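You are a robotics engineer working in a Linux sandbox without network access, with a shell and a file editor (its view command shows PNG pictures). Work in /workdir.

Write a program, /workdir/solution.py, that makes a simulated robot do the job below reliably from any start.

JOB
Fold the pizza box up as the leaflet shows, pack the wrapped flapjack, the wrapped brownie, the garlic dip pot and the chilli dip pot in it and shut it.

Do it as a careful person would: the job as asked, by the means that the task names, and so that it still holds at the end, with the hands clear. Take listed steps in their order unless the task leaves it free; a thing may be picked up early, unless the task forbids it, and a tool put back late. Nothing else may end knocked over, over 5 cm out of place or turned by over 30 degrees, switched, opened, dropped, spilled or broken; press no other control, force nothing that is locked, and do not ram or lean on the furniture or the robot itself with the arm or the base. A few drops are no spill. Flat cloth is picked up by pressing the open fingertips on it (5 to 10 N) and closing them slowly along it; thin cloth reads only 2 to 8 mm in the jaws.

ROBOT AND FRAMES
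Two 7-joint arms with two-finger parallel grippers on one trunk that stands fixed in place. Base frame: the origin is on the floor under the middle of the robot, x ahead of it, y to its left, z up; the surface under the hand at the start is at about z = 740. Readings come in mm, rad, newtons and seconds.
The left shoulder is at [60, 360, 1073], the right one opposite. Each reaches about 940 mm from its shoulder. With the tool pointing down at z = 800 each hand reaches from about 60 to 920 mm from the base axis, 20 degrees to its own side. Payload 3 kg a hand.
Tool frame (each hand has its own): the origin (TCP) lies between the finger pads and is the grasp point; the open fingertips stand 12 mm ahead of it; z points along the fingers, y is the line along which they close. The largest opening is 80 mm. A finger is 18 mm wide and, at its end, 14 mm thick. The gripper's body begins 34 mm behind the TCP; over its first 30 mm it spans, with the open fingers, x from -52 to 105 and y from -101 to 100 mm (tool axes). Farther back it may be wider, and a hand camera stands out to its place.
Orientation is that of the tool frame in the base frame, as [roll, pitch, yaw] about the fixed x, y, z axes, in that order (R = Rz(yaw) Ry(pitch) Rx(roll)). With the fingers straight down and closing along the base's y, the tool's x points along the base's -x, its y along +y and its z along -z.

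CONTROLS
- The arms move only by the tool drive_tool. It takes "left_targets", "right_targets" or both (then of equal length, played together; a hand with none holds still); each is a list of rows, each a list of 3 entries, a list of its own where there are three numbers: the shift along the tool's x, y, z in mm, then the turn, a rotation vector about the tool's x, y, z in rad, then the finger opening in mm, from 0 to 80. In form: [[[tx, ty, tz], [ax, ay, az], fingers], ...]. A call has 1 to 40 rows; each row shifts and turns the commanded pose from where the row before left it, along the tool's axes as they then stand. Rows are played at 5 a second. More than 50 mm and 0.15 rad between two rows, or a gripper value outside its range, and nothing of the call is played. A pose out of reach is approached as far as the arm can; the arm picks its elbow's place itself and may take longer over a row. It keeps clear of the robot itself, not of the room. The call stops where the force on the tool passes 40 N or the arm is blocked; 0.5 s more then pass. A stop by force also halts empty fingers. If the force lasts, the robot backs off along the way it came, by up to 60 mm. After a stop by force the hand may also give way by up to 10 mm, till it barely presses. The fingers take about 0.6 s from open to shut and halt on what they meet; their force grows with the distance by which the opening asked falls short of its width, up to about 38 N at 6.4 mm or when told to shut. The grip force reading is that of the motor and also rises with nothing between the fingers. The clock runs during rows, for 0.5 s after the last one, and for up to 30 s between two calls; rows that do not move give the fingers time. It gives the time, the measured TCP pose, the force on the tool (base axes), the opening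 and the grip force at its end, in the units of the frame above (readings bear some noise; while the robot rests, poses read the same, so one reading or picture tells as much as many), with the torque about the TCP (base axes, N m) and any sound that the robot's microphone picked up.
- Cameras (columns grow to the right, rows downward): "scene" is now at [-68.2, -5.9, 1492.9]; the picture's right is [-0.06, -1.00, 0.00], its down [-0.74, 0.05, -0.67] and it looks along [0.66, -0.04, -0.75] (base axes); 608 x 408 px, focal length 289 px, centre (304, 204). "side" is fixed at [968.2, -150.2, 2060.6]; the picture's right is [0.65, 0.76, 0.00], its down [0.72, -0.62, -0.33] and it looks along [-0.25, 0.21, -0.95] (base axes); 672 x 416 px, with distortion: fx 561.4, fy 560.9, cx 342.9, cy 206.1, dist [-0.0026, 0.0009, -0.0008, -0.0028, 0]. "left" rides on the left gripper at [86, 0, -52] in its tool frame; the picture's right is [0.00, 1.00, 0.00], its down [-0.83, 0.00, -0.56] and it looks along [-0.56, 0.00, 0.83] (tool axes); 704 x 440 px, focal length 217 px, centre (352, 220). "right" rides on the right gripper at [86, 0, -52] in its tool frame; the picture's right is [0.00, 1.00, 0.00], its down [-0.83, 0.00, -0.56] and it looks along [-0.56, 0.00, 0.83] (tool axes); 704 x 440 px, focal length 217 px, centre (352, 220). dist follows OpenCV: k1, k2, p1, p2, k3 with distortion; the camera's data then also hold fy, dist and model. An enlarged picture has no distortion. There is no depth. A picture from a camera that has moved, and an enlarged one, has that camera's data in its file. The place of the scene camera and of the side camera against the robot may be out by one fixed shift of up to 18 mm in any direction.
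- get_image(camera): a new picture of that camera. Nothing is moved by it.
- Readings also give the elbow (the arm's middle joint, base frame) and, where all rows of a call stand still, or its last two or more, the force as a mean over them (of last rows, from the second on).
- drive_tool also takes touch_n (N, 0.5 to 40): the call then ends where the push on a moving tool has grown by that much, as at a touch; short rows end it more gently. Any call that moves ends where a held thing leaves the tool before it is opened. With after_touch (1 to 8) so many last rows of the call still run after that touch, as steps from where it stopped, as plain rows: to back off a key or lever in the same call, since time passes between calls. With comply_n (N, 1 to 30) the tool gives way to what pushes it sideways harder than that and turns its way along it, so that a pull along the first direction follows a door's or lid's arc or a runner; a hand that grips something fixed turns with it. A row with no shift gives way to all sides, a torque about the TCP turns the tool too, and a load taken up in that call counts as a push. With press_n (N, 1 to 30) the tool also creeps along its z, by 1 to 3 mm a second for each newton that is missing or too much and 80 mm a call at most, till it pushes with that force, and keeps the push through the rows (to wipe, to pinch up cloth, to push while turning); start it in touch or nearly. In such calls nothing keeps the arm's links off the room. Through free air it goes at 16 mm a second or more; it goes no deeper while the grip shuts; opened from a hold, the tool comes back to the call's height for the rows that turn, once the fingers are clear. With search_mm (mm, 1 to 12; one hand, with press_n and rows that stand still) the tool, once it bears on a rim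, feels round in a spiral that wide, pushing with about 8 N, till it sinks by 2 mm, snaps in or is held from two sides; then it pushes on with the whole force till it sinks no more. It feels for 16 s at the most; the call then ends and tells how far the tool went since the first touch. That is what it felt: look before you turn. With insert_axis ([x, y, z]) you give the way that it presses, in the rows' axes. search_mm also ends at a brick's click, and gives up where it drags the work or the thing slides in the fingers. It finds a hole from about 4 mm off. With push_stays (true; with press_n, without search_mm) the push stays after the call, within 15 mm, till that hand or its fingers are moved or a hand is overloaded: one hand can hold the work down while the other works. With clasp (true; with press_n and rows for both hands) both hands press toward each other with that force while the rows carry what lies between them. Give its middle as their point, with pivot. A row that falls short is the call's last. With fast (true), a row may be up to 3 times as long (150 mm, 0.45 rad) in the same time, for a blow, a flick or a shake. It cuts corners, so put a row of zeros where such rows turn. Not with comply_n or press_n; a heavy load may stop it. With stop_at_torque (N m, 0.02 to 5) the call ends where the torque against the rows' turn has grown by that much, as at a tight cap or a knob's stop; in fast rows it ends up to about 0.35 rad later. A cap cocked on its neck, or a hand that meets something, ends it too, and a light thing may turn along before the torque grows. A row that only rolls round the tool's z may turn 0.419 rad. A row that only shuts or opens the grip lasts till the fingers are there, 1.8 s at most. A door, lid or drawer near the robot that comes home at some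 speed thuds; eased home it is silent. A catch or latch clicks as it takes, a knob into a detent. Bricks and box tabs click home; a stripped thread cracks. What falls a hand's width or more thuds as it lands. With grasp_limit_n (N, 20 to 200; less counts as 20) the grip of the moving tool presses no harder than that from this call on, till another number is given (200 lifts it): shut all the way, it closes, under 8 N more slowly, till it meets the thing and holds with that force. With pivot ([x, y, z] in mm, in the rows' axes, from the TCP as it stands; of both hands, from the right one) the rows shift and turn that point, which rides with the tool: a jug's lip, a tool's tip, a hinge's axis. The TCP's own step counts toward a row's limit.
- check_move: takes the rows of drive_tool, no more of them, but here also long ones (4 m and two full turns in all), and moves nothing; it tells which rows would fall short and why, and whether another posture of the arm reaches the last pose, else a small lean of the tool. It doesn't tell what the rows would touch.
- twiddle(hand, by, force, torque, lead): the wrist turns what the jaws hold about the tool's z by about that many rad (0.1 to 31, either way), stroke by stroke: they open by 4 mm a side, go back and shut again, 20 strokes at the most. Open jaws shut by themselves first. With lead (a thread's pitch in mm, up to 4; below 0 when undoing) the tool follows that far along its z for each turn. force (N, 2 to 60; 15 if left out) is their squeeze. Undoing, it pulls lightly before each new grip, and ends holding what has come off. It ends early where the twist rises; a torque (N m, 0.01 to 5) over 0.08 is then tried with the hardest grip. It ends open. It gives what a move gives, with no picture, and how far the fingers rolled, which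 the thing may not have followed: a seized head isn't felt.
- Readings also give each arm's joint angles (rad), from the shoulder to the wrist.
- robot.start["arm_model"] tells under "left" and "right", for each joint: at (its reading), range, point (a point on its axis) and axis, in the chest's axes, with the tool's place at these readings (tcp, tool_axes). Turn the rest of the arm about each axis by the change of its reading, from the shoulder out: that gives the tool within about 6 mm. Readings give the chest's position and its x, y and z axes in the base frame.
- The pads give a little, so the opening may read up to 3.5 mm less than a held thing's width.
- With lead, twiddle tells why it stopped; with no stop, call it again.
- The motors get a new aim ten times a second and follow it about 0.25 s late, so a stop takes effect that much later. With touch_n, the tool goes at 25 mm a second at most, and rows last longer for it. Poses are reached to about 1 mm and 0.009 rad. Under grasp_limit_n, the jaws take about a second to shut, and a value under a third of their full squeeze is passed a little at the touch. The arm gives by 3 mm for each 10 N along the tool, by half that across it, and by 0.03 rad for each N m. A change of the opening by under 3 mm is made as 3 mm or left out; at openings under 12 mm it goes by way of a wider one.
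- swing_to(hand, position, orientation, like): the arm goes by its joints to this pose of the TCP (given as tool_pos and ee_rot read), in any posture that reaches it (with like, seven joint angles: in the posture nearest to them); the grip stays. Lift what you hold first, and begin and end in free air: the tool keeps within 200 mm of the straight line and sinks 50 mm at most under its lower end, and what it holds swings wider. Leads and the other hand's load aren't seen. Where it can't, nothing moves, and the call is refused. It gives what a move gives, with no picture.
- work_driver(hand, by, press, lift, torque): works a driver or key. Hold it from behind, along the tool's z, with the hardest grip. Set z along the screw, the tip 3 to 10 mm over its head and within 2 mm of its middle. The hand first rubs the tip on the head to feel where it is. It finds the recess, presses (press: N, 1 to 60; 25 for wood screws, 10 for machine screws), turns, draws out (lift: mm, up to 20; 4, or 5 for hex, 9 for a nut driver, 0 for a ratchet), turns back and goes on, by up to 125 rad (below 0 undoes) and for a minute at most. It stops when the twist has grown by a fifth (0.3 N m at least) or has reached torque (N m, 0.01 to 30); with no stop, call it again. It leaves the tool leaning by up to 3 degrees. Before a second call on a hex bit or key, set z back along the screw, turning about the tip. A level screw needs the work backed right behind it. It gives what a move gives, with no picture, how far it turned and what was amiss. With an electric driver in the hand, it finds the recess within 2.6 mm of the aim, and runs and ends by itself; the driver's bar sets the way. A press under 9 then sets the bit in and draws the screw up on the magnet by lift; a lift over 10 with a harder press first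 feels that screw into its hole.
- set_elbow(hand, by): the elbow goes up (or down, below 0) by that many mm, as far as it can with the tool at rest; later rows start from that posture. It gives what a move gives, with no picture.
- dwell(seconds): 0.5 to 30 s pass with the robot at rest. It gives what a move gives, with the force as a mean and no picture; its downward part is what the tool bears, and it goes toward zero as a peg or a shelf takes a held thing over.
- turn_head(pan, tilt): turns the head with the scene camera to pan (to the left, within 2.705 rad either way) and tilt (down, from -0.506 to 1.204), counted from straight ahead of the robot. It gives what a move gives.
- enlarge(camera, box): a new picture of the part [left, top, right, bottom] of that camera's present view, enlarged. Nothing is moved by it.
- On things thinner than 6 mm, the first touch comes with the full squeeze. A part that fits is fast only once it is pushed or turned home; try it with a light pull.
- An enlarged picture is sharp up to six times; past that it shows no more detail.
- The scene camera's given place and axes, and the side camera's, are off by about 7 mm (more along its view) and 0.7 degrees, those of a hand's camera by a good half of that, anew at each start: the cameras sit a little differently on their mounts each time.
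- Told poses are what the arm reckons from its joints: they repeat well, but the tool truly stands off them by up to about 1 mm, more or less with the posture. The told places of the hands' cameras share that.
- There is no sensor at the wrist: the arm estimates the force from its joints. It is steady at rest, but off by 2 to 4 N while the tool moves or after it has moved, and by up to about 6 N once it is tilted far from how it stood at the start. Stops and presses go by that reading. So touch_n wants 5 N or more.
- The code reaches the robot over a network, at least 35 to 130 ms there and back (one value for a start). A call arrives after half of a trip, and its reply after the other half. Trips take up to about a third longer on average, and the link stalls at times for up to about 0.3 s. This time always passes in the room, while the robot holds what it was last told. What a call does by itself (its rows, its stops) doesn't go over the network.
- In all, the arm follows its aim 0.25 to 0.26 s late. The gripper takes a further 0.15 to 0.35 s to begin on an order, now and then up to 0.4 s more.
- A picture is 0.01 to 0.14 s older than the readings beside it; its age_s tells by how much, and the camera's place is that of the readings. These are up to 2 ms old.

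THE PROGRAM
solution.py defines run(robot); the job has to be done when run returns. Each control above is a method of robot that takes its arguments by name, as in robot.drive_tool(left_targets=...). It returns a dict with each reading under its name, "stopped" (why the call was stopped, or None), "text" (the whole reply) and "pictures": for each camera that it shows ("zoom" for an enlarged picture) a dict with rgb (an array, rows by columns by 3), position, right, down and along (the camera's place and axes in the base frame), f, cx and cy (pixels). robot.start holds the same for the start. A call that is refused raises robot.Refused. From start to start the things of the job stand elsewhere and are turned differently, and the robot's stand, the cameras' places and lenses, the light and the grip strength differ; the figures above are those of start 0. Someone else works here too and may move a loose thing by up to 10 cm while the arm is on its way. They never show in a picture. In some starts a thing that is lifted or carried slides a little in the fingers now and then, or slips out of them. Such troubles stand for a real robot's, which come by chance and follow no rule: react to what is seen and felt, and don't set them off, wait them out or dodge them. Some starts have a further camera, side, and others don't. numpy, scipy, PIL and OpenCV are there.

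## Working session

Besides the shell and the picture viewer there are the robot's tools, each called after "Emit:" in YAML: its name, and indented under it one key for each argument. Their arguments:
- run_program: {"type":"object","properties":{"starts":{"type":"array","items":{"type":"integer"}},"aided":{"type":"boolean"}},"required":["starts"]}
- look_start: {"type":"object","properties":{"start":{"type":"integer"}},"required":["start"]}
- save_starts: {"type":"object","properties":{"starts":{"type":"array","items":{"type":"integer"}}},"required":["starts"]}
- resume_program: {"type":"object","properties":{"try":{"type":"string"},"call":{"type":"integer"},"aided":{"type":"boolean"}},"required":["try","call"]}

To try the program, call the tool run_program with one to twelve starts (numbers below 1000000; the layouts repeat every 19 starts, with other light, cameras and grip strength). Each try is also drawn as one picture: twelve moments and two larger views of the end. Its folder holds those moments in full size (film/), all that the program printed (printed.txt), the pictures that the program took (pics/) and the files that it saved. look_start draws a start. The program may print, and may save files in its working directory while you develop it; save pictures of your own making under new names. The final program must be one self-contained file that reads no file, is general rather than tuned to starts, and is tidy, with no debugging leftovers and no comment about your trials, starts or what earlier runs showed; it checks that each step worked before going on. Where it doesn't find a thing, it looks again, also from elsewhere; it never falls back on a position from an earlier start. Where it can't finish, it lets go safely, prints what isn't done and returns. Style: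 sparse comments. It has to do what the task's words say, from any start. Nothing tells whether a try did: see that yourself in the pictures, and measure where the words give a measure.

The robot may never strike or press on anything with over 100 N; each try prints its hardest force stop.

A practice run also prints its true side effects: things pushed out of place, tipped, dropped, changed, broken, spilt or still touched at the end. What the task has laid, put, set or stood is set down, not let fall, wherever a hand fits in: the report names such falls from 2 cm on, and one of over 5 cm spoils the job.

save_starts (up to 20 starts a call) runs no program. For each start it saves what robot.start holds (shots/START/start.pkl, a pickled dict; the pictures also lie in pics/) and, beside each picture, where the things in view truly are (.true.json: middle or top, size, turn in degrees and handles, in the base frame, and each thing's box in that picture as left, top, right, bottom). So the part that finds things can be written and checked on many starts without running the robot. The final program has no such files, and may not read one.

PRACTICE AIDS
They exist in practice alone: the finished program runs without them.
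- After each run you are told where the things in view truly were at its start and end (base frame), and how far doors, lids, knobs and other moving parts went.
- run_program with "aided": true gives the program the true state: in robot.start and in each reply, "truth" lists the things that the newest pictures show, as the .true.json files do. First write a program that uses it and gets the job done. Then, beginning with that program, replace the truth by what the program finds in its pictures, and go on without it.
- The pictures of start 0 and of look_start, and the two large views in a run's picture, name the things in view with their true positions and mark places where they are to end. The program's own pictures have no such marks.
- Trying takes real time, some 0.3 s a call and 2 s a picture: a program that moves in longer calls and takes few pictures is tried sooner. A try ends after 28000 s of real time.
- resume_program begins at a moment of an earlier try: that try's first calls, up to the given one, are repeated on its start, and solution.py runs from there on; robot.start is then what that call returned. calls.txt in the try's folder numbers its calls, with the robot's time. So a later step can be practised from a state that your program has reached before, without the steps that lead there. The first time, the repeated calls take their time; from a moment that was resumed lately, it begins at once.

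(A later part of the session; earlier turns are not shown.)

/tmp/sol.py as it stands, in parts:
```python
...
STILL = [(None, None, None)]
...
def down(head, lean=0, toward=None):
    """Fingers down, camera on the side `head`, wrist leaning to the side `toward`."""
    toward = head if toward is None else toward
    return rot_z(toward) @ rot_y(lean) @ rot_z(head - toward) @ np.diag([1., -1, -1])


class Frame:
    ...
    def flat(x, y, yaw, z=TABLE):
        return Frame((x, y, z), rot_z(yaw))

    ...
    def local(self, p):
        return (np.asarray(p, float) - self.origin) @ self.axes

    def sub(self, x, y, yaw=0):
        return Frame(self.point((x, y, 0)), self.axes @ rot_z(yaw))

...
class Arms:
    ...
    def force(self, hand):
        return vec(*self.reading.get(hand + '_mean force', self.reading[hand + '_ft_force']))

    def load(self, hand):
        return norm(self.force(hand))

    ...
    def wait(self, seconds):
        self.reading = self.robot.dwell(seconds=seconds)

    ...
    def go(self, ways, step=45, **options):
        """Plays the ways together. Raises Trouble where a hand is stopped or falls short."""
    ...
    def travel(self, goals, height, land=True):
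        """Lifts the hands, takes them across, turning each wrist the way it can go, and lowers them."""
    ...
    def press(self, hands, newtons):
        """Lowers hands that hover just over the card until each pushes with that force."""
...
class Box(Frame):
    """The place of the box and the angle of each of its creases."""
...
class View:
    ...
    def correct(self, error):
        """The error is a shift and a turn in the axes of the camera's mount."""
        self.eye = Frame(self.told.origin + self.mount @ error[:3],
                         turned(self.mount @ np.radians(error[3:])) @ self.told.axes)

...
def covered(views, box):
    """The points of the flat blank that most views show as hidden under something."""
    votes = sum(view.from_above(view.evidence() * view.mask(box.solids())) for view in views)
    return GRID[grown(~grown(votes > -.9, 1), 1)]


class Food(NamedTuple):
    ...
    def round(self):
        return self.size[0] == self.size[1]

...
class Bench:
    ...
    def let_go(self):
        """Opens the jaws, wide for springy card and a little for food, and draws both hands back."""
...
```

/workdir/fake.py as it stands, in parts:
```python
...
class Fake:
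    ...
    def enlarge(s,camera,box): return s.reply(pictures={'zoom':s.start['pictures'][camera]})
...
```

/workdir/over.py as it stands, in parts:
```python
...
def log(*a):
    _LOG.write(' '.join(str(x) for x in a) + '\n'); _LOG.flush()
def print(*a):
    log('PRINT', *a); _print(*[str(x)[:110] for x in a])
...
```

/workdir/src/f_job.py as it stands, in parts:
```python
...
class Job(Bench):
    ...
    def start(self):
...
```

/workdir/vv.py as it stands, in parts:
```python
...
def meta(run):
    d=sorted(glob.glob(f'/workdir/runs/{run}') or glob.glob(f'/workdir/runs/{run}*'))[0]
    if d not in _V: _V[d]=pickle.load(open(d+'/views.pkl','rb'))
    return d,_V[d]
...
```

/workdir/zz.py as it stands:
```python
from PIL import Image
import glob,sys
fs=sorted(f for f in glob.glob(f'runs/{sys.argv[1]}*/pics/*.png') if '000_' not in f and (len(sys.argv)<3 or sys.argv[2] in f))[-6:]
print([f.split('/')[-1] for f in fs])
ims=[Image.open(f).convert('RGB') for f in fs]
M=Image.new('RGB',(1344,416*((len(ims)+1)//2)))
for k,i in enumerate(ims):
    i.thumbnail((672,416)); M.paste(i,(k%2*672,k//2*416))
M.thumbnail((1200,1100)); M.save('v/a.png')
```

```bash
cd /workdir && cat > x5.py <<'E'
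VAR = {573: dict(hook=(270, 20), at=(-45, 340), z=11, o=80, dir=0, rise=0),
       628: dict(hook=(180, 32), at=(-45, 340), z=11, o=80, dir=0, rise=0),
       559: dict(hook=(270, 20), at=(-45, 362), z=7, o=80, dir=0, rise=0),
       452: dict(hook=(180, 32), at=(-55, 350), z=9, o=60, dir=10, rise=0),
       542: dict(hook=(270, 20), at=(-45, 355), z=9, o=80, dir=0, rise=.5),
       517: dict(hook=(180, 32), at=(-30, 365), z=7, o=80, dir=0, rise=0)}
def _run(robot):
    j = Job(robot); arms = j.arms; j.box = Box((675.9, 190.1, -6), {})
    v = VAR[int(robot.start['left_tool_pos'][0])]; log(v)
    def snap(): robot.enlarge(camera='side', box=[410, 60, 550, 170])
    def tee():
        for t in arms.reading.get('truth') or []:
            if 't-shirt' in t['name']:
                b = robot.true['box']; B = Frame.flat(b[0], b[1], b[3])
                log('   tee', t['centre'], {k: B.local(x).round().tolist() for k, x in t.items() if 'corner' in k})
    line = j.box.sub(*v['at'], 90 + v['dir'])
    def at(x, z, o=v['o']): return line((x, 0, z), down(0, 20, 180), o)
    head, lean = v['hook']
    heel = (8.7, 0, 12) if head == 270 else (0, 14, 12)
    R = down(head, lean, 270)
    heel = min([(8.7, 0, 12), (-8.7, 0, 12)] if head == 270 else [(0, 14, 12), (0, -14, 12)], key=lambda p: (R @ p)[2])
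    arms.travel({'right': j.box((-45, -94, 8), R, 0, heel), 'left': at(0, 100)}, 130)
    arms.press(['right'], 20)
    try:
        arms.go({'left': [at(0, v['z'])] + STILL}, step=15)
        arms.go({'left': [at(0, v['z'], v['o'] * k) for k in (.75, .5, .25, 0)] + STILL * 2})
        for x in range(6, 73, 6):
            arms.go({'left': [at(x, v['z'] + 3 + v['rise'] * x, 0)] + STILL * 2}, step=3); tee()
            if arms.load('left') > 29:
                arms.wait(2)
                if arms.load('left') > 29: break
            if arms.force('right')[2] < 14: arms.go({'right': [(arms.aim['right'][0] - (0, 0, 2), None, None)]})
    except Trouble as t: print(t)
    snap()
    j.let_go()
    snap(); tee()
E
./build dev extra=x5.py
```

```text
(no output)
```

Emit:
run_program:
  starts: [0,19,38,57,76,95]
  aided: true

```text
start 0: the program ran to its end; ended at 34 s after 17 calls; force stops 1, the hardest at 40 N; side effects: none; picture: runs/079_start0/film.png
truly, at the start (base frame, mm): pizza box middle [676.0, 190.0, 741.0], turned -6.0 degrees; wrapped flapjack middle [617.0, -159.0, 761.0], turned -167.0 degrees; pizza box inside top [676.0, 192.0, 743.0], turned -6.0 degrees; wrapped brownie middle [634.0, -234.0, 763.0], turned -167.0 degrees; garlic dip pot middle [640.0, -71.0, 765.0], turned -167.0 degrees; chilli dip pot middle [558.0, -89.0, 765.0], turned -167.0 degrees; green board middle [616.0, -158.0, 745.0], turned -167.0 degrees; pizza box left side middle [566.0, 202.0, 741.0], turned to 0.0 degrees (shut 90.0, open 0.0); pizza box left back ear middle [578.0, 317.0, 741.0], turned to 0.0 degrees (shut 90.0, open 0.0); pizza box inner wall middle [659.0, 30.0, 741.0], turned to 0.0 degrees (shut 90.0, open 0.0); pizza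 box left front ear middle [553.0, 85.0, 741.0], turned to -0.0 degrees (shut 90.0, open 0.0); pizza box back wall middle [688.0, 306.0, 742.0], turned to 0.2 degrees (shut 90.0, open 0.0); pizza box wall top middle [661.0, 52.0, 741.0], turned to 0.0 degrees (shut 90.0, open 0.0); pizza box front wall middle [664.0, 75.0, 741.0], turned to -0.0 degrees (shut 90.0, open 0.0); pizza box left lid wing middle [599.0, 430.0, 743.0], turned to -0.0 degrees (shut 90.0, open 0.0); pizza box right side middle [787.0, 179.0, 741.0], turned to 0.0 degrees (shut 90.0, open 0.0)
truly, at the end (base frame, mm): pizza box middle [678.0, 203.0, 742.0], turned -8.0 degrees; wrapped flapjack middle [617.0, -159.0, 761.0], turned -167.0 degrees; pizza box inside top [678.0, 204.0, 743.0], turned -8.0 degrees; wrapped brownie middle [634.0, -234.0, 763.0], turned -167.0 degrees; garlic dip pot middle [640.0, -71.0, 765.0], turned -167.0 degrees; chilli dip pot middle [558.0, -89.0, 765.0], turned -167.0 degrees; pizza box front wall middle [662.0, 87.0, 742.0], turned to -0.0 degrees (shut 90.0, open 0.0); pizza box wall top middle [659.0, 65.0, 742.0], turned to 0.2 degrees (shut 90.0, open 0.0); pizza box inner wall middle [656.0, 43.0, 742.0], turned to -0.0 degrees (shut 90.0, open 0.0); pizza box lid flap middle [723.0, 533.0, 744.0], turned to -1.1 degrees (shut 90.0, open 0.0); pizza box left front ear middle [552.0, 101.0, 742.0], turned to 0.5 degrees (shut 90.0, open 0.0); green t-shirt middle [740.0, 643.0, 782.0], its own corners (two of the hem, then the upper outer ends) [[688.0, 544.0, 741.0], [723.0, 567.0, 742.0], [782.0, 536.0, 771.0], [759.0, 531.0, 749.0]], the middle of its top edge [771.0, 713.0, 799.0], 13% lying open; pizza box left lid wing middle [608.0, 444.0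, 743.0], turned to -0.0 degrees (shut 90.0, open 0.0); pizza box lid middle [709.0, 428.0, 743.0], turned to 0.5 degrees (shut 90.0, open 0.0); pizza box left side middle [568.0, 218.0, 742.0], turned to 0.4 degrees (shut 90.0, open 0.0); pizza box right front ear middle [772.0, 71.0, 742.0], turned to 0.4 degrees (shut 90.0, open 0.0)
truly, parts that move: pizza box left side turns from 90 (shut) to 0 (open) degrees: 0 at the start, 0 to 0.4 on the way, 0.4 at the end; pizza box left back ear turns from 90 (shut) to 0 (open) degrees: 0 at the start, 0 to 0 on the way, 0 at the end; pizza box inner wall turns from 90 (shut) to 0 (open) degrees: 0 at the start, 0 to 0 on the way, -0 at the end; pizza box left front ear turns from 90 (shut) to 0 (open) degrees: -0 at the start, -0 to 0.5 on the way, 0.5 at the end; pizza box back wall turns from 90 (shut) to 0 (open) degrees: 0.2 at the start, 0.2 to 0.2 on the way, 0.2 at the end; pizza box wall top turns from 90 (shut) to 0 (open) degrees: 0 at the start, 0 to 0.2 on the way, 0.2 at the end; pizza box front wall turns from 90 (shut) to 0 (open) degrees: -0 at the start, -0 to 0.3 on the way, -0 at the end; pizza box left lid wing turns from 90 (shut) to 0 (open) degrees: -0 at the start, -0 to -0 on the way, -0 at the end
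stopped in row 3 (right hand): the force on the tool passed its limit at 40 N (the readings are from after the

start 19: the program ran to its end; ended at 29 s after 17 calls; force stops 1, the hardest at 40 N; side effects: none; picture: runs/079_start19/film.png
truly, at the start (base frame, mm): pizza box middle [676.0, 190.0, 741.0], turned -6.0 degrees; wrapped flapjack middle [617.0, -159.0, 761.0], turned -167.0 degrees; pizza box inside top [676.0, 192.0, 743.0], turned -6.0 degrees; wrapped brownie middle [633.0, -234.0, 763.0], turned -167.0 degrees; garlic dip pot middle [640.0, -71.0, 765.0], turned -167.0 degrees; chilli dip pot middle [558.0, -89.0, 765.0], turned -167.0 degrees; pizza box left back ear middle [578.0, 317.0, 741.0], turned to 0.0 degrees (shut 90.0, open 0.0); pizza box back wall middle [689.0, 306.0, 742.0], turned to 0.2 degrees (shut 90.0, open 0.0); pizza box left side middle [566.0, 202.0, 741.0], turned to 0.0 degrees (shut 90.0, open 0.0); green board middle [616.0, -158.0, 745.0], turned -167.0 degrees; pizza box left lid wing middle [599.0, 430.0, 743.0], turned to -0.0 degrees (shut 90.0, open 0.0); pizza box lid middle [700.0, 416.0, 743.0], turned to 0.4 degrees (shut 90.0, open 0.0); pizza box right back ear middle [799.0, 293.0, 742.0], turned to 0.0 degrees (shut 90.0, open 0.0); pizza box right side middle [787.0, 178.0, 741.0], turned to 0.0 degrees (shut 90.0, open 0.0); pizza box front wall middle [664.0, 74.0, 741.0], turned to -0.0 degrees (shut 90.0, open 0.0); pizza box left front ear middle [553.0, 85.0, 741.0], turned to -0.0 degrees (shut 90.0, open 0.0)
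truly, at the end (base frame, mm): pizza box middle [675.0, 153.0, 742.0], turned -6.0 degrees; wrapped flapjack middle [617.0, -159.0, 761.0], turned -167.0 degrees; pizza box inside top [675.0, 155.0, 743.0], turned -6.0 degrees; wrapped brownie middle [633.0, -234.0, 763.0], turned -167.0 degrees; garlic dip pot middle [640.0, -71.0, 765.0], turned -167.0 degrees; chilli dip pot middle [558.0, -89.0, 765.0], turned -167.0 degrees; pizza box front wall middle [663.0, 38.0, 742.0], turned to 1.0 degrees (shut 90.0, open 0.0); pizza box left front ear middle [552.0, 48.0, 742.0], turned to 1.3 degrees (shut 90.0, open 0.0); pizza box wall top middle [660.0, 15.0, 742.0], turned to -0.1 degrees (shut 90.0, open 0.0); pizza box lid flap middle [711.0, 485.0, 742.0], turned to 0.5 degrees (shut 90.0, open 0.0); pizza box inner wall middle [658.0, -8.0, 743.0], turned to -0.2 degrees (shut 90.0, open 0.0); green t-shirt middle [738.0, 634.0, 782.0], its own corners (two of the hem, then the upper outer ends) [[685.0, 516.0, 741.0], [725.0, 553.0, 741.0], [788.0, 533.0, 774.0], [764.0, 521.0, 751.0]], the middle of its top edge [761.0, 706.0, 802.0], 14% lying open; pizza box left side middle [564.0, 165.0, 742.0], turned to 0.1 degrees (shut 90.0, open 0.0); pizza box right front ear middle [773.0, 25.0, 742.0], turned to 1.2 degrees (shut 90.0, open 0.0); pizza box left lid wing middle [598.0, 393.0, 741.0], turned to -0.0 degrees (shut 90.0, open 0.0); pizza box right side middle [786.0, 141.0, 742.0], turned to 0.1 degrees (shut 90.0, open 0.0)
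truly, parts that move: pizza box left back ear turns from 90 (shut) to 0 (open) degrees: 0 at the start, 0 to 0 on the way, 0 at the end; pizza box back wall turns from 90 (shut) to 0 (open) degrees: 0.2 at the start, 0.2 to 0.2 on the way, 0.2 at the end; pizza box left side turns from 90 (shut) to 0 (open) degrees: 0 at the start, 0 to 0.1 on the way, 0.1 at the end; pizza box left lid wing turns from 90 (shut) to 0 (open) degrees: -0 at the start, -0 to -0 on the way, -0 at the end; pizza box lid turns from 90 (shut) to 0 (open) degrees: 0.4 at the start, 0.3 to 0.4 on the way, 0.4 at the end; pizza box right back ear turns from 90 (shut) to 0 (open) degrees: 0 at the start, 0 to 0 on the way, 0 at the end; pizza box right side turns from 90 (shut) to 0 (open) degrees: 0 at the start, 0 to 0.1 on the way, 0.1 at the end; pizza box front wall turns from 90 (shut) to 0 (open) degrees: -0 at the start, -0 to 1.2 on the way, 1 at the end
stopped in row 4 (right hand): the force on the tool passed its limit at 40 N (the readings are from after the

start 38: the program ran to its end; ended at 29 s after 16 calls; force stops 1, the hardest at 40 N; side effects: none; picture: runs/079_start38/film.png
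truly, at the start (base frame, mm): pizza box middle [676.0, 190.0, 741.0], turned -6.0 degrees; wrapped flapjack middle [617.0, -159.0, 761.0], turned -167.0 degrees; pizza box inside top [676.0, 192.0, 743.0], turned -6.0 degrees; wrapped brownie middle [633.0, -234.0, 763.0], turned -167.0 degrees; garlic dip pot middle [640.0, -71.0, 765.0], turned -167.0 degrees; chilli dip pot middle [558.0, -89.0, 765.0], turned -167.0 degrees; green board middle [616.0, -158.0, 745.0], turned -167.0 degrees; pizza box left side middle [566.0, 202.0, 741.0], turned to 0.0 degrees (shut 90.0, open 0.0); pizza box left back ear middle [578.0, 317.0, 741.0], turned to 0.0 degrees (shut 90.0, open 0.0); pizza box left front ear middle [553.0, 85.0, 741.0], turned to -0.0 degrees (shut 90.0, open 0.0); pizza box back wall middle [689.0, 306.0, 742.0], turned to 0.2 degrees (shut 90.0, open 0.0); small flame crown middle [615.0, -460.0, 757.0], turned -90.0 degrees; pizza box front wall middle [664.0, 74.0, 741.0], turned to -0.0 degrees (shut 90.0, open 0.0); pizza box wall top middle [661.0, 52.0, 741.0], turned to 0.0 degrees (shut 90.0, open 0.0); pizza box inner wall middle [659.0, 29.0, 741.0], turned to 0.0 degrees (shut 90.0, open 0.0); pizza box left lid wing middle [599.0, 430.0, 743.0], turned to -0.0 degrees (shut 90.0, open 0.0)
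truly, at the end (base frame, mm): pizza box middle [683.0, 202.0, 742.0], turned -9.0 degrees; wrapped flapjack middle [617.0, -159.0, 761.0], turned -167.0 degrees; pizza box inside top [683.0, 204.0, 743.0], turned -9.0 degrees; wrapped brownie middle [633.0, -234.0, 763.0], turned -167.0 degrees; garlic dip pot middle [640.0, -71.0, 765.0], turned -167.0 degrees; chilli dip pot middle [558.0, -89.0, 765.0], turned -167.0 degrees; pizza box front wall middle [664.0, 88.0, 741.0], turned to -0.0 degrees (shut 90.0, open 0.0); pizza box wall top middle [660.0, 65.0, 742.0], turned to 0.1 degrees (shut 90.0, open 0.0); pizza box inner wall middle [656.0, 43.0, 742.0], turned to 0.0 degrees (shut 90.0, open 0.0); pizza box left front ear middle [554.0, 105.0, 742.0], turned to 0.6 degrees (shut 90.0, open 0.0); pizza box lid flap middle [738.0, 532.0, 745.0], turned to 0.0 degrees (shut 90.0, open 0.0); green t-shirt middle [737.0, 639.0, 781.0], its own corners (two of the hem, then the upper outer ends) [[705.0, 532.0, 742.0], [719.0, 576.0, 741.0], [791.0, 538.0, 766.0], [747.0, 529.0, 750.0]], the middle of its top edge [761.0, 706.0, 804.0], 13% lying open; pizza box left lid wing middle [620.0, 446.0, 743.0], turned to -0.0 degrees (shut 90.0, open 0.0); pizza box left side middle [573.0, 221.0, 742.0], turned to 0.4 degrees (shut 90.0, open 0.0); pizza box lid middle [720.0, 426.0, 743.0], turned to 0.5 degrees (shut 90.0, open 0.0); pizza box right front ear middle [773.0, 68.0, 742.0], turned to 0.5 degrees (shut 90.0, open 0.0)
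truly, parts that move: pizza box left side turns from 90 (shut) to 0 (open) degrees: 0 at the start, 0 to 0.4 on the way, 0.4 at the end; pizza box left back ear turns from 90 (shut) to 0 (open) degrees: 0 at the start, 0 to 0 on the way, 0 at the end; pizza box left front ear turns from 90 (shut) to 0 (open) degrees: -0 at the start, -0 to 0.6 on the way, 0.6 at the end; pizza box back wall turns from 90 (shut) to 0 (open) degrees: 0.2 at the start, 0.2 to 0.2 on the way, 0.2 at the end; pizza box front wall turns from 90 (shut) to 0 (open) degrees: -0 at the start, -0 to 0.2 on the way, -0 at the end; pizza box wall top turns from 90 (shut) to 0 (open) degrees: 0 at the start, 0 to 0.1 on the way, 0.1 at the end; pizza box inner wall turns from 90 (shut) to 0 (open) degrees: 0 at the start, 0 to 0 on the way, 0 at the end; pizza box left lid wing turns from 90 (shut) to 0 (open) degrees: -0 at the start, -0 to -0 on the way, -0 at the end
stopped in row 3 (right hand): the force on the tool passed its limit at 40 N (the readings are from after the

start 57: the program ran to its end; ended at 33 s after 19 calls; force stops 1, the hardest at 46 N; side effects: none; picture: runs/079_start57/film.png
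truly, at the start (base frame, mm): pizza box middle [676.0, 190.0, 741.0], turned -6.0 degrees; wrapped flapjack middle [617.0, -159.0, 761.0], turned -167.0 degrees; pizza box inside top [676.0, 192.0, 743.0], turned -6.0 degrees; wrapped brownie middle [634.0, -234.0, 763.0], turned -167.0 degrees; garlic dip pot middle [640.0, -71.0, 765.0], turned -167.0 degrees; chilli dip pot middle [558.0, -89.0, 765.0], turned -167.0 degrees; green board middle [616.0, -158.0, 745.0], turned -167.0 degrees; pizza box inner wall middle [659.0, 30.0, 741.0], turned to 0.0 degrees (shut 90.0, open 0.0); pizza box left side middle [566.0, 202.0, 741.0], turned to 0.0 degrees (shut 90.0, open 0.0); pizza box wall top middle [661.0, 52.0, 741.0], turned to 0.0 degrees (shut 90.0, open 0.0); pizza box left back ear middle [578.0, 317.0, 741.0], turned to 0.0 degrees (shut 90.0, open 0.0); small flame crown middle [615.0, -460.0, 757.0], turned -90.0 degrees; pizza box front wall middle [664.0, 75.0, 741.0], turned to -0.0 degrees (shut 90.0, open 0.0); pizza box left front ear middle [553.0, 85.0, 741.0], turned to -0.0 degrees (shut 90.0, open 0.0); burner cap middle [695.0, -460.0, 748.0], turned -90.0 degrees; pizza box right front ear middle [774.0, 62.0, 742.0], turned to 0.0 degrees (shut 90.0, open 0.0)
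truly, at the end (base frame, mm): pizza box middle [677.0, 205.0, 742.0], turned -6.0 degrees; wrapped flapjack middle [617.0, -159.0, 761.0], turned -167.0 degrees; pizza box inside top [677.0, 207.0, 743.0], turned -6.0 degrees; wrapped brownie middle [634.0, -234.0, 763.0], turned -167.0 degrees; garlic dip pot middle [640.0, -71.0, 765.0], turned -167.0 degrees; chilli dip pot middle [558.0, -89.0, 765.0], turned -167.0 degrees; pizza box front wall middle [665.0, 90.0, 742.0], turned to 0.0 degrees (shut 90.0, open 0.0); pizza box wall top middle [663.0, 67.0, 742.0], turned to 0.4 degrees (shut 90.0, open 0.0); pizza box inner wall middle [661.0, 44.0, 742.0], turned to 0.2 degrees (shut 90.0, open 0.0); pizza box left front ear middle [555.0, 100.0, 742.0], turned to 0.6 degrees (shut 90.0, open 0.0); pizza box lid flap middle [711.0, 537.0, 745.0], turned to -1.1 degrees (shut 90.0, open 0.0); green t-shirt middle [740.0, 645.0, 781.0], its own corners (two of the hem, then the upper outer ends) [[670.0, 539.0, 741.0], [719.0, 568.0, 741.0], [792.0, 541.0, 775.0], [758.0, 536.0, 747.0]], the middle of its top edge [763.0, 717.0, 798.0], 14% lying open; pizza box left side middle [566.0, 216.0, 742.0], turned to 0.5 degrees (shut 90.0, open 0.0); pizza box left lid wing middle [599.0, 444.0, 743.0], turned to -0.0 degrees (shut 90.0, open 0.0); pizza box lid middle [700.0, 431.0, 743.0], turned to 0.5 degrees (shut 90.0, open 0.0); pizza box right front ear middle [775.0, 77.0, 742.0], turned to 0.8 degrees (shut 90.0, open 0.0)
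truly, parts that move: pizza box inner wall turns from 90 (shut) to 0 (open) degrees: 0 at the start, 0 to 0.2 on the way, 0.2 at the end; pizza box left side turns from 90 (shut) to 0 (open) degrees: 0 at the start, 0 to 0.5 on the way, 0.5 at the end; pizza box wall top turns from 90 (shut) to 0 (open) degrees: 0 at the start, 0 to 0.4 on the way, 0.4 at the end; pizza box left back ear turns from 90 (shut) to 0 (open) degrees: 0 at the start, 0 to 0 on the way, 0 at the end; pizza box front wall turns from 90 (shut) to 0 (open) degrees: -0 at the start, -0 to 0.2 on the way, 0 at the end; pizza box left front ear turns from 90 (shut) to 0 (open) degrees: -0 at the start, -0 to 0.6 on the way, 0.6 at the end; pizza box right front ear turns from 90 (shut) to 0 (open) degrees: 0 at the start, 0 to 0.8 on the way, 0.8 at the end; pizza box lid flap turns from 90 (shut) to 0 (open) degrees: 0 at the start, -4.1 to 0 on the way, -1.1 at the end
stopped in row 4 (right hand): the force on the tool passed its limit at 46 N (the readings are from after the

start 76: the program ran to its end; ended at 15 s after 9 calls; force stops 0; side effects: none; picture: runs/079_start76/film.png
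truly, at the start (base frame, mm): pizza box middle [676.0, 190.0, 741.0], turned -6.0 degrees; wrapped flapjack middle [617.0, -159.0, 761.0], turned -167.0 degrees; pizza box inside top [676.0, 192.0, 743.0], turned -6.0 degrees; wrapped brownie middle [634.0, -234.0, 763.0], turned -167.0 degrees; garlic dip pot middle [640.0, -71.0, 765.0], turned -167.0 degrees; chilli dip pot middle [558.0, -89.0, 765.0], turned -167.0 degrees; green board middle [616.0, -158.0, 745.0], turned -167.0 degrees; pizza box left back ear middle [578.0, 317.0, 741.0], turned to 0.0 degrees (shut 90.0, open 0.0); small flame crown middle [615.0, -460.0, 757.0], turned -90.0 degrees; pizza box left side middle [566.0, 202.0, 741.0], turned to 0.0 degrees (shut 90.0, open 0.0); burner cap middle [695.0, -460.0, 748.0], turned -90.0 degrees; pizza box back wall middle [688.0, 306.0, 742.0], turned to 0.2 degrees (shut 90.0, open 0.0); pizza box left lid wing middle [599.0, 430.0, 743.0], turned to -0.0 degrees (shut 90.0, open 0.0); pizza box left front ear middle [553.0, 85.0, 741.0], turned to -0.0 degrees (shut 90.0, open 0.0); pizza box lid middle [700.0, 416.0, 743.0], turned to 0.4 degrees (shut 90.0, open 0.0); pizza box front wall middle [664.0, 75.0, 741.0], turned to -0.0 degrees (shut 90.0, open 0.0)
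truly, at the end (base frame, mm): pizza box middle [677.0, 191.0, 742.0], turned -6.0 degrees; wrapped flapjack middle [617.0, -159.0, 761.0], turned -167.0 degrees; pizza box inside top [677.0, 193.0, 743.0], turned -6.0 degrees; wrapped brownie middle [634.0, -234.0, 763.0], turned -167.0 degrees; garlic dip pot middle [640.0, -71.0, 765.0], turned -167.0 degrees; chilli dip pot middle [558.0, -89.0, 765.0], turned -167.0 degrees; pizza box front wall middle [664.0, 75.0, 742.0], turned to 0.0 degrees (shut 90.0, open 0.0); pizza box lid flap middle [712.0, 523.0, 744.0], turned to -1.1 degrees (shut 90.0, open 0.0); pizza box wall top middle [662.0, 53.0, 742.0], turned to -0.0 degrees (shut 90.0, open 0.0); pizza box left front ear middle [554.0, 86.0, 742.0], turned to 0.0 degrees (shut 90.0, open 0.0); pizza box inner wall middle [660.0, 30.0, 742.0], turned to -0.0 degrees (shut 90.0, open 0.0); green t-shirt middle [728.0, 617.0, 784.0], its own corners (two of the hem, then the upper outer ends) [[685.0, 518.0, 741.0], [702.0, 553.0, 741.0], [772.0, 518.0, 773.0], [751.0, 518.0, 747.0]], the middle of its top edge [751.0, 678.0, 816.0], 13% lying open; pizza box lid middle [700.0, 417.0, 743.0], turned to 0.5 degrees (shut 90.0, open 0.0); pizza box left lid wing middle [599.0, 430.0, 743.0], turned to -0.0 degrees (shut 90.0, open 0.0); pizza box left side middle [566.0, 203.0, 742.0], turned to 0.1 degrees (shut 90.0, open 0.0); pizza box right front ear middle [775.0, 63.0, 742.0], turned to 0.0 degrees (shut 90.0, open 0.0)
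truly, parts that move: pizza box left back ear turns from 90 (shut) to 0 (open) degrees: 0 at the start, 0 to 0 on the way, 0 at the end; pizza box left side turns from 90 (shut) to 0 (open) degrees: 0 at the start, 0 to 0.1 on the way, 0.1 at the end; pizza box back wall turns from 90 (shut) to 0 (open) degrees: 0.2 at the start, 0.2 to 0.2 on the way, 0.2 at the end; pizza box left lid wing turns from 90 (shut) to 0 (open) degrees: -0 at the start, -0 to -0 on the way, -0 at the end; pizza box left front ear turns from 90 (shut) to 0 (open) degrees: -0 at the start, -0 to -0 on the way, 0 at the end; pizza box lid turns from 90 (shut) to 0 (open) degrees: 0.4 at the start, 0.4 to 0.5 on the way, 0.5 at the end; pizza box front wall turns from 90 (shut) to 0 (open) degrees: -0 at the start, -0 to -0 on the way, 0 at the end; pizza box wall top turns from 90 (shut) to 0 (open) degrees: 0 at the start, 0 to 0 on the way, -0 at the end
stopped in row 2 (left hand): the held thing left the tool; the commanded pose is now the measured one

start 95: the program ran to its end; ended at 36 s after 21 calls; force stops 0; side effects: staff tee was pushed out of place; staff tee is still touched; picture: runs/079_start95/film.png
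truly, at the start (base frame, mm): pizza box middle [676.0, 190.0, 741.0], turned -6.0 degrees; wrapped flapjack middle [617.0, -159.0, 761.0], turned -167.0 degrees; pizza box inside top [676.0, 192.0, 743.0], turned -6.0 degrees; wrapped brownie middle [634.0, -234.0, 763.0], turned -167.0 degrees; garlic dip pot middle [640.0, -71.0, 765.0], turned -167.0 degrees; chilli dip pot middle [558.0, -89.0, 765.0], turned -167.0 degrees; green board middle [616.0, -158.0, 745.0], turned -167.0 degrees; pizza box left side middle [566.0, 202.0, 741.0], turned to 0.0 degrees (shut 90.0, open 0.0); pizza box left back ear middle [578.0, 317.0, 741.0], turned to 0.0 degrees (shut 90.0, open 0.0); pizza box left front ear middle [553.0, 85.0, 741.0], turned to -0.0 degrees (shut 90.0, open 0.0); pizza box back wall middle [688.0, 306.0, 742.0], turned to 0.2 degrees (shut 90.0, open 0.0); pizza box front wall middle [664.0, 75.0, 741.0], turned to -0.0 degrees (shut 90.0, open 0.0); pizza box left lid wing middle [599.0, 430.0, 743.0], turned to -0.0 degrees (shut 90.0, open 0.0); small flame crown middle [615.0, -460.0, 757.0], turned -90.0 degrees; pizza box wall top middle [661.0, 52.0, 741.0], turned to 0.0 degrees (shut 90.0, open 0.0); pizza box inner wall middle [659.0, 30.0, 741.0], turned to 0.0 degrees (shut 90.0, open 0.0)
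truly, at the end (base frame, mm): pizza box middle [677.0, 197.0, 742.0], turned -7.0 degrees; wrapped flapjack middle [617.0, -159.0, 761.0], turned -167.0 degrees; pizza box inside top [677.0, 199.0, 743.0], turned -7.0 degrees; wrapped brownie middle [634.0, -234.0, 763.0], turned -167.0 degrees; garlic dip pot middle [640.0, -71.0, 765.0], turned -167.0 degrees; chilli dip pot middle [558.0, -89.0, 765.0], turned -167.0 degrees; pizza box front wall middle [662.0, 82.0, 742.0], turned to -0.0 degrees (shut 90.0, open 0.0); pizza box wall top middle [660.0, 59.0, 742.0], turned to 0.0 degrees (shut 90.0, open 0.0); pizza box inner wall middle [657.0, 37.0, 742.0], turned to 0.0 degrees (shut 90.0, open 0.0); green t-shirt middle [732.0, 668.0, 779.0], its own corners (two of the hem, then the upper outer ends) [[693.0, 524.0, 742.0], [713.0, 609.0, 741.0], [793.0, 574.0, 768.0], [764.0, 567.0, 749.0]], the middle of its top edge [751.0, 738.0, 799.0], 14% lying open; pizza box left front ear middle [552.0, 94.0, 742.0], turned to 0.1 degrees (shut 90.0, open 0.0); pizza box lid flap middle [718.0, 528.0, 745.0], turned to -1.3 degrees (shut 90.0, open 0.0); pizza box left side middle [567.0, 211.0, 742.0], turned to 0.1 degrees (shut 90.0, open 0.0); pizza box right front ear middle [772.0, 67.0, 742.0], turned to 0.1 degrees (shut 90.0, open 0.0); pizza box lid middle [705.0, 423.0, 743.0], turned to 0.5 degrees (shut 90.0, open 0.0); pizza box left lid wing middle [604.0, 438.0, 743.0], turned to -0.0 degrees (shut 90.0, open 0.0)
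truly, parts that move: pizza box left side turns from 90 (shut) to 0 (open) degrees: 0 at the start, 0 to 0.1 on the way, 0.1 at the end; pizza box left back ear turns from 90 (shut) to 0 (open) degrees: 0 at the start, 0 to 0 on the way, 0 at the end; pizza box left front ear turns from 90 (shut) to 0 (open) degrees: -0 at the start, -0 to 0.1 on the way, 0.1 at the end; pizza box back wall turns from 90 (shut) to 0 (open) degrees: 0.2 at the start, 0.2 to 0.2 on the way, 0.2 at the end; pizza box front wall turns from 90 (shut) to 0 (open) degrees: -0 at the start, -0 to 0.1 on the way, -0 at the end; pizza box left lid wing turns from 90 (shut) to 0 (open) degrees: -0 at the start, -0 to -0 on the way, -0 at the end; pizza box wall top turns from 90 (shut) to 0 (open) degrees: 0 at the start, 0 to 0 on the way, 0 at the end; pizza box inner wall turns from 90 (shut) to 0 (open) degrees: 0 at the start, 0 to 0 on the way, 0 at the end
```

```bash
cd /workdir; for s in 19 95 57 0; do echo "-- $s"; W=330 ./R 079_start$s '^{' END | sed -E "s/\{'[a-z_ ]*corners[a-z_ ]*': //; s/\.0//g; s/STOP stopped in row.*after the stop.*\]/STOP/; s/, / /g" | grep -v "^END" | cut -c1-150 | tail -n +5; done; python3 zz.py 079_start19
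```

```text
-- 19
[4 10] l[-45 339 12]F[0 -1 1]o80 (rF[-4 -1 16]) 
[5 13] l[-45 339 13]F[0 -1 2]o8g22 (rF[-3 0 16]) box=[678 190 742 -7 0]
[6 15] l[-45 344 15]F[0 -4 1]o8g22 (rF[-1 1 16]) 
 tee [728 618 785] [[-78 333 12] [106 363 6] [110 490 9] [-97 512 65]] 'own_corners': [[-39 329 1] [-16 366 1] [54 337 32] [37 335 7]]}
[7 16] l[-44 349 15]F[0 -6 1]o7g21 (rF[-1 2 16]) 
 tee [728 620 785] [[-78 336 1] [106 363 6] [117 485 19] [-95 515 65]] 'own_corners': [[-41 333 1] [-16 366 1] [54 338 33] [37 335 7]]}
[8 18] l[-44 353 15]F[-1 -9 1]o7g21 (rF[0 3 15]) Fl=-1.9
 tee [729 622 785] [[-78 336 1] [104 363 6] [118 487 18] [-96 519 65]] 'own_corners': [[-42 335 1] [-16 366 1] [54 339 34] [37 336 8]]}
[9 19] l[-44 357 15]F[1 -12 1]o7g22 (rF[1 5 14]) 
 tee [729 624 784] [[-77 337 1] [105 362 6] [119 487 18] [-95 521 64]] 'own_corners': [[-42 336 1] [-16 366 1] [54 339 34] [37 336 8]]}
[10 20] l[-44 366 15]F[1 -8 1]o7g21 (rF[0 5 14]) box=[679 192 742 -7 0] Fl=-4.4
 tee [731 629 784] [[-76 336 2] [104 362 7] [122 490 15] [-82 538 59]] 'own_corners': [[-42 339 3] [-14 368 2] [54 341 36] [35 337 10]]}
[11 21] (lF[1 -8 0]) r[-43 -80 9]F[-1 5 17]o0g17 
[12 23] l[-44 370 15]F[0 -13 2]o7g21 (rF[0 5 17]) 
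 tee [731 631 784] [[-75 338 2] [103 363 7] [122 491 14] [-90 532 61]] 'own_corners': [[-43 339 3] [-14 368 2] [53 342 37] [35 338 10]]}
[13 24] l[-43 374 15]F[0 -15 0]o7g21 (rF[-1 6 19]) STOP box=[680
PRINT stopped in row 4 (right hand): the force on the tool passed its limit at 40 N (the readings are from after the stop); the commanded pose is now 
[15 27] let_go:818 l[-44 375 15]F[0 -1 0]o70 r[-41 -74 25]F[-2 9 20]o66 box=[678 169 742 -6 0] Fl=0.5
[16 29] let_go:822 l[-43 358 62]F[1 0 -1]o70 r[-43 -106 51]F[-2 2 -1]o71 box=[675 153 742 -6 0]
 tee [738 634 782] [[-67 359 12] [121 413 7] [138 544 11] [-83 569 65]] 'own_corners': [[-28 362 1] [8 403 1] [73 390 33] [50 375 11]]}
-- 95
[4 10] l[-28 364 13]F[-2 -2 11]o80 (rF[-2 -2 17]) Fl=-3
[5 15] l[-27 365 14]F[-1 -1 11]o9g27 (rF[0 -2 17]) box=[679 189 742 -7 0]
[6 16] l[-27 369 14]F[1 -3 6]o9g27 (rF[0 -2 17]) 
 tee [725 618 780] [[-93 514 75] [-71 321 9] [98 354 6] [96 503 7]] 'own_corners': [[-24 328 1] [-20 368 1] [50 336 25] [19 344 10]]}
[7 18] l[-28 375 14]F[-1 -5 7]o9g26 (rF[0 -2 17]) 
 tee [725 622 780] [[-94 519 74] [-69 324 12] [96 356 6] [97 506 6]] 'own_corners': [[-24 328 1] [-21 373 1] [49 340 26] [17 346 9]]}
[8 19] l[-27 380 14]F[-1 -6 7]o9g28 (rF[0 -2 17]) 
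 tee [726 627 779] [[-94 525 73] [-60 319 1] [96 361 5] [54 537 11]] 'own_corners': [[-24 328 1] [-21 378 1] [49 343 28] [15 347 9]]}
[9 20] l[-27 385 14]F[0 -7 7]o8g27 (rF[0 -2 17]) 
 tee [726 631 779] [[-93 530 73] [-60 319 1] [100 373 3] [63 535 10]] 'own_corners': [[-24 328 1] [-22 384 1] [49 348 29] [13 348 9]]}
[10 22] l[-27 390 14]F[0 -10 6]o8g27 (rF[1 0 17]) 
 tee [727 635 779] [[-94 534 72] [-61 319 1] [99 375 3] [63 537 9]] 'own_corners': [[-25 326 1] [-23 387 1] [48 349 30] [11 348 9]]}
[11 23] l[-28 397 14]F[0 -7 6]o8g26 (rF[1 0 17]) 
 tee [727 642 779] [[-96 540 71] [-60 319 1] [97 382 3] [21 569 39]] 'own_corners': [[-24 328 1] [-24 394 1] [45 357 29] [7 354 9]]}
[12 24] l[-28 403 14]F[-1 -7 5]o8g26 (rF[1 0 17]) 
 tee [727 647 779] [[-94 547 70] [-61 319 1] [97 385 3] [27 570 45]] 'own_corners': [[-24 328 1] [-25 400 1] [44 361 29] [5 355 10]]}
[13 26] l[-27 408 14]F[-1 -9 6]o8g27 (rF[1 0 17]) 
 tee [728 650 779] [[-93 551 69] [-61 319 1] [97 388 3] [28 574 43]] 'own_corners': [[-24 328 1] [-23 404 1] [45 365 29] [5 355 11]]}
[14 27] l[-27 413 14]F[0 -12 6]o8g27 (rF[1 1 17]) box=[679 191 742 -7 0]
 tee [729 654 778] [[-92 555 67] [-61 319 1] [97 389 3] [29 575 41]] 'own_corners': [[-25 326 1] [-24 407 1] [45 367 29] [4 355 11]]}
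[15 28] l[-28 419 14]F[-2 -10 6]o8g26 (rF[3 3 16]) 
 tee [729 659 778] [[-94 561 66] [-60 319 1] [96 395 3] [26 582 40]] 'own_corners': [[-25 327 1] [-26 414 1] [43 374 29] [-3 371 16]]}
[16 30] l[-27 424 14]F[-3 -12 6]o8g27 (rF[3 4 16]) box=[681 191 742 -8 0]
 tee [729 663 778] [[-105 563 65] [-64 318 1] [88 400 3] [15 586 39]] 'own_corners': [[-29 327 1] [-33 417 1] [35 379 29] [-10 375 16]]}
[17 31] l[-27 428 14]F[-2 -14 7]o8g27 (rF[4 6 16]) 
 tee [730 667 778] [[-107 566 64] [-62 318 1] [87 403 3] [13 589 38]] 'own_corners': [[-27 327 1] [-34 420 1] [34 381 29] [-11 378 16]]}
[19 35] let_go:818 l[-25 422 16]F[-1 -2 2]o70 r[-43 -80 10]F[3 4 17]o0g21 Fl=-1.4
[20 36] let_go:822 l[-29 418 58]F[0 0 0]o70 r[-45 -108 43]F[2 -1 1]o0g21 box=[677 197 742 -7 0]
 tee [732 668 779] [[-102 555 55] [-61 319 1] [119 421 4] [119 543 17]] 'own_corners': [[-24 327 2] [-14 413 1] [69 388 28] [41 378 8]]}
-- 57
[4 9] press:223 r[-45 -82 8]F[-7 -1 19]o0g30 
[5 12] l[-55 350 13]F[0 1 6]o60 (rF[-7 -1 19]) 
[6 16] l[-55 351 13]F[0 2 7]o11g37 (rF[-6 0 19]) 
[7 17] l[-56 355 14]F[0 -2 5]o10g36 (rF[-5 0 19]) box=[678 190 742 -6 0]
 tee [727 616 783] [[-82 336 5] [111 361 5] [118 488 10] [-91 504 64]] 'own_corners': [[-32 326 1] [-12 360 1] [59 336 31] [43 336 6]]}
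[8 19] l[-56 359 14]F[1 -4 4]o10g35 (rF[-5 0 19]) Fl=-2.1
 tee [727 617 783] [[-81 339 4] [111 360 5] [119 488 9] [-89 506 64]] 'own_corners': [[-33 325 1] [-12 359 1] [59 335 31] [43 335 6]]}
[9 20] l[-57 364 14]F[1 -6 4]o10g35 (rF[-5 1 18]) 
 tee [727 620 783] [[-74 336 1] [111 361 5] [119 489 8] [-79 520 63]] 'own_corners': [[-35 326 1] [-12 360 1] [60 336 32] [42 335 6]]}
[10 22] l[-58 368 14]F[0 -8 4]o10g35 (rF[-4 3 18]) Fl=-4
 tee [728 622 783] [[-63 332 2] [110 361 5] [126 484 19] [-88 514 64]] 'own_corners': [[-36 326 1] [-12 360 1] [60 337 33] [42 336 6]]}
[11 23] l[-60 378 13]F[1 -5 3]o10g35 (rF[-2 4 18]) box=[678 192 742 -6 0] Fl=-1.5
 tee [728 628 783] [[-64 340 1] [108 361 5] [131 489 17] [-85 521 63]] 'own_corners': [[-40 327 1] [-14 362 1] [58 340 34] [40 337 8]]}
[12 25] l[-61 382 13]F[-1 -6 4]o10g34 (rF[-2 5 18]) 
 tee [729 629 783] [[-66 342 1] [107 362 5] [130 490 16] [-84 524 63]] 'own_corners': [[-41 327 1] [-14 362 1] [57 341 35] [39 337 8]]}
[13 26] l[-61 385 13]F[-1 -11 3]o10g34 (rF[-1 5 18]) Fl=-3.2
 tee [729 631 782] [[-65 343 1] [107 361 4] [132 491 15] [-82 526 62]] 'own_corners': [[-42 328 1] [-14 362 1] [57 341 35] [39 337 8]]}
[14 28] l[-62 389 13]F[-1 -15 2]o10g34 (rF[-1 8 17]) box=[677 194 742 -6 0]
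 tee [729 634 782] [[-66 344 2] [106 361 5] [133 491 13] [-71 539 59]] 'own_corners': [[-42 330 2] [-15 363 1] [57 341 36] [38 338 8]]}
[15 29] l[-63 396 13]F[-1 -15 2]o10g33 (rF[-1 10 18]) STOP box=[
PRINT stopped in row 4 (right hand): the force on the tool passed its limit at 46 N (the readings are from after the stop); the commanded pose is now 
[17 31] let_go:818 l[-63 396 13]F[-1 1 0]o70 r[-44 -78 10]F[-1 1 2]o0 
[18 33] let_go:822 l[-61 380 61]F[1 2 -1]o70 r[-44 -103 52]F[-1 0 -2]o0 
 tee [740 645 781] [[-86 360 5] [125 369 5] [143 506 11] [-70 533 52]] 'own_corners': [[-42 331 1] [4 365 1] [79 346 35] [46 338 7]]}
-- 0
[4 10] l[-45 339 12]F[0 0 2]o80 (rF[-5 -2 19]) 
[5 18] l[-45 339 13]F[-1 0 3]o7g22 (rF[-5 -2 19]) box=[678 190 742 -7 0]
[6 20] l[-45 344 15]F[-1 -2 5]o7g21 (rF[-5 -1 18]) 
 tee [728 619 785] [[-77 333 11] [106 363 6] [110 490 8] [-96 513 66]] 'own_corners': [[-31 327 1] [-15 363 1] [55 337 32] [39 336 6]]}
[7 21] l[-45 350 14]F[-2 -4 3]o7g21 (rF[-5 -1 18]) 
 tee [729 621 785] [[-77 336 12] [105 364 6] [117 486 19] [-95 517 66]] 'own_corners': [[-31 327 1] [-15 363 1] [55 338 33] [39 336 7]]}
[8 23] l[-45 355 15]F[-1 -8 2]o6g21 (rF[-4 0 18]) 
 tee [729 623 785] [[-77 337 1] [105 362 6] [119 487 18] [-95 519 65]] 'own_corners': [[-32 327 1] [-15 362 1] [54 338 34] [38 336 7]]}
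[9 24] l[-44 359 15]F[-2 -8 3]o6g21 (rF[-3 2 17]) 
 tee [730 625 784] [[-76 338 1] [105 364 7] [119 488 17] [-93 524 65]] 'own_corners': [[-32 330 1] [-14 362 1] [55 339 34] [39 337 8]]}
[10 26] l[-44 364 14]F[-1 -12 3]o6g21 (rF[-2 5 16]) box=[679 192 742 -7 0] Fl=-3.2
 tee [731 627 784] [[-75 338 1] [107 363 8] [121 489 15] [-92 527 63]] 'own_corners': [[-33 331 1] [-13 362 1] [56 339 34] [40 337 8]]}
[11 27] l[-44 369 14]F[-1 -12 4]o6g21 (rF[-1 6 16]) 
 tee [732 631 783] [[-74 343 1] [106 363 8] [123 491 12] [-89 530 61]] 'own_corners': [[-34 331 1] [-13 362 1] [55 340 34] [38 337 9]]}
[12 28] l[-44 379 15]F[0 -7 3]o6g20 (rF[0 7 15]) box=[680 202 742 -7 0]
 tee [735 639 783] [[-73 348 1] [105 357 8] [129 487 8] [-75 543 54]] 'own_corners': [[-35 332 1] [-12 364 1] [54 337 35] [37 335 9]]}
[13 30] l[-43 381 15]F[-2 -2 1]o6g20 STOP Fl=-1.3
PRINT stopped in row 3 (right hand): the force on the tool passed its limit at 40 N (the readings are from after the stop); the commanded pose is now 
[15 32] let_go:818 l[-43 380 15]F[-3 0 1]o70 r[-43 -81 7]F[0 1 2]o70 box=[678 203 742 -8 0]
[16 34] let_go:822 l[-43 364 62]F[1 1 2]o70 r[-43 -99 52]F[1 2 0]o70 
 tee [740 643 782] [[-85 351 7] [101 361 7] [126 496 9] [-81 544 52]] 'own_corners': [[-38 339 1] [-6 367 2] [57 344 31] [35 336 9]]}
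['017_zoom.png', '021_zoom.png']
```

View /workdir/v/a.png

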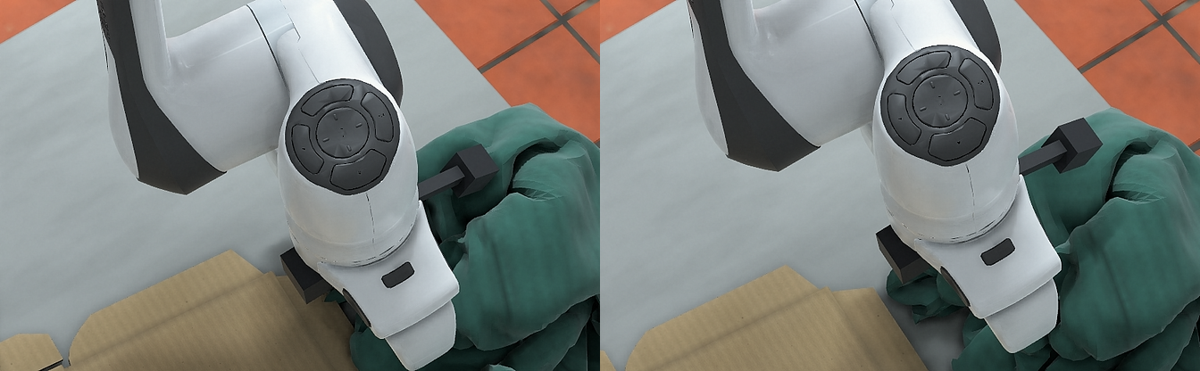

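```bash
cd /workdir; grep -h "STOP" runs/079_start19/log.txt runs/079_start57/log.txt runs/079_start76/log.txt | cut -c1-700; sed -n 13,16p runs/079_start19/calls.txt | cut -c1-250; python3 - <<'E'
from vv import *
d,V=meta('069_start0')
ns=sorted(V)[:7]; vs=[load('069_start0',n) for n in ns]
m=V[sorted(V)[7]]; box=Box(m['place'],{})
for v in vs: v.correct(m['errors'][v.camera])
c=box.local(covered(vs,box))[:,:2]
print(len(c),c.min(0),c.max(0),c.mean(0))
for x in range(-80,80,10):
    k=c[(c[:,0]>=x)&(c[:,0]<x+10)]; print(x,len(k),k[:,1].min().round() if len(k) else '',end=' | ')
E
```

```text
[13 24]  l[-43 374  15]F[  0 -15   0]o7g21 (rF[-1  6 19]) STOP stopped in row 4 (right hand): the force on the tool passed its limit at 40 N (the readings are from ['stopped in row 4 (right hand): the force on the tool passed its limit at 40 N (the readings are from after the stop); the commanded pose is now the measured one'] box=[680 189 741  -7   0] Fl=-1.1
[15 29]  l[-63 396  13]F[ -1 -15   2]o10g33 (rF[-1 10 18]) STOP stopped in row 4 (right hand): the force on the tool passed its limit at 46 N (the readings are from ['stopped in row 4 (right hand): the force on the tool passed its limit at 46 N (the readings are from after the stop); the commanded pose is now the measured one'] box=[677 206 742  -6   0] Fl=-1.4
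[5 12]  l[-43 355  14]F[-1 -1  6]o40 (rF[-6 -5 16]) STOP stopped in row 2 (left hand): the held thing left the tool; the commanded pose is now the measured o ['stopped in row 2 (left hand): the held thing left the tool; the commanded pose is now the measured one'] 
13 23.9 s drive_tool
14 24.0 s enlarge
15 27.2 s drive_tool
16 28.6 s drive_tool
112 [-75.7 330. ] [ 35.7 357.2] [-29.9 345.7]
-80 5 336.0 | -70 13 337.0 | -60 17 330.0 | -50 17 331.0 | -40 15 336.0 | -30 14 337.0 | -20 4 342.0 | -10 0  | 0 5 345.0 | 10 10 341.0 | 20 8 342.0 | 30 4 347.0 | 40 0  | 50 0  | 60 0  | 70 0  | 
```

```bash
cd /workdir && cat > t10.py <<'E'
from vv import *
for d in sorted(glob.glob('runs/07[24]_start*')):
    run=d[5:]; d,V=meta(run); ns=sorted(V)
    try: vs=[load(run,n) for n in ns[:7]]
    except Exception as e: print(run,'no pics'); continue
    m=V[ns[7]]; box=Box(m['place'],{})
    for v in vs: v.correct(m['errors'][v.camera])
    print(run,len(covered(vs,box)),end='; ')
E
python3 t10.py; ls runs/074_start39/pics | wc -l
```

```text
072_start11 0; 072_start18 0; 072_start21 0; 072_start22 0; 072_start24 0; 072_start25 0; 072_start26 0; 072_start27 0; 072_start28 0; 072_start31 0; 072_start32 0; 072_start33 0; 074_start39 0; 074_start40 0; 074_start41 0; 074_start42 0; 074_start43 0; 074_start46 0; 074_start47 0; 074_start48 0; 074_start49 0; 074_start53 0; 074_start54 0; 074_start55 0; 334
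```

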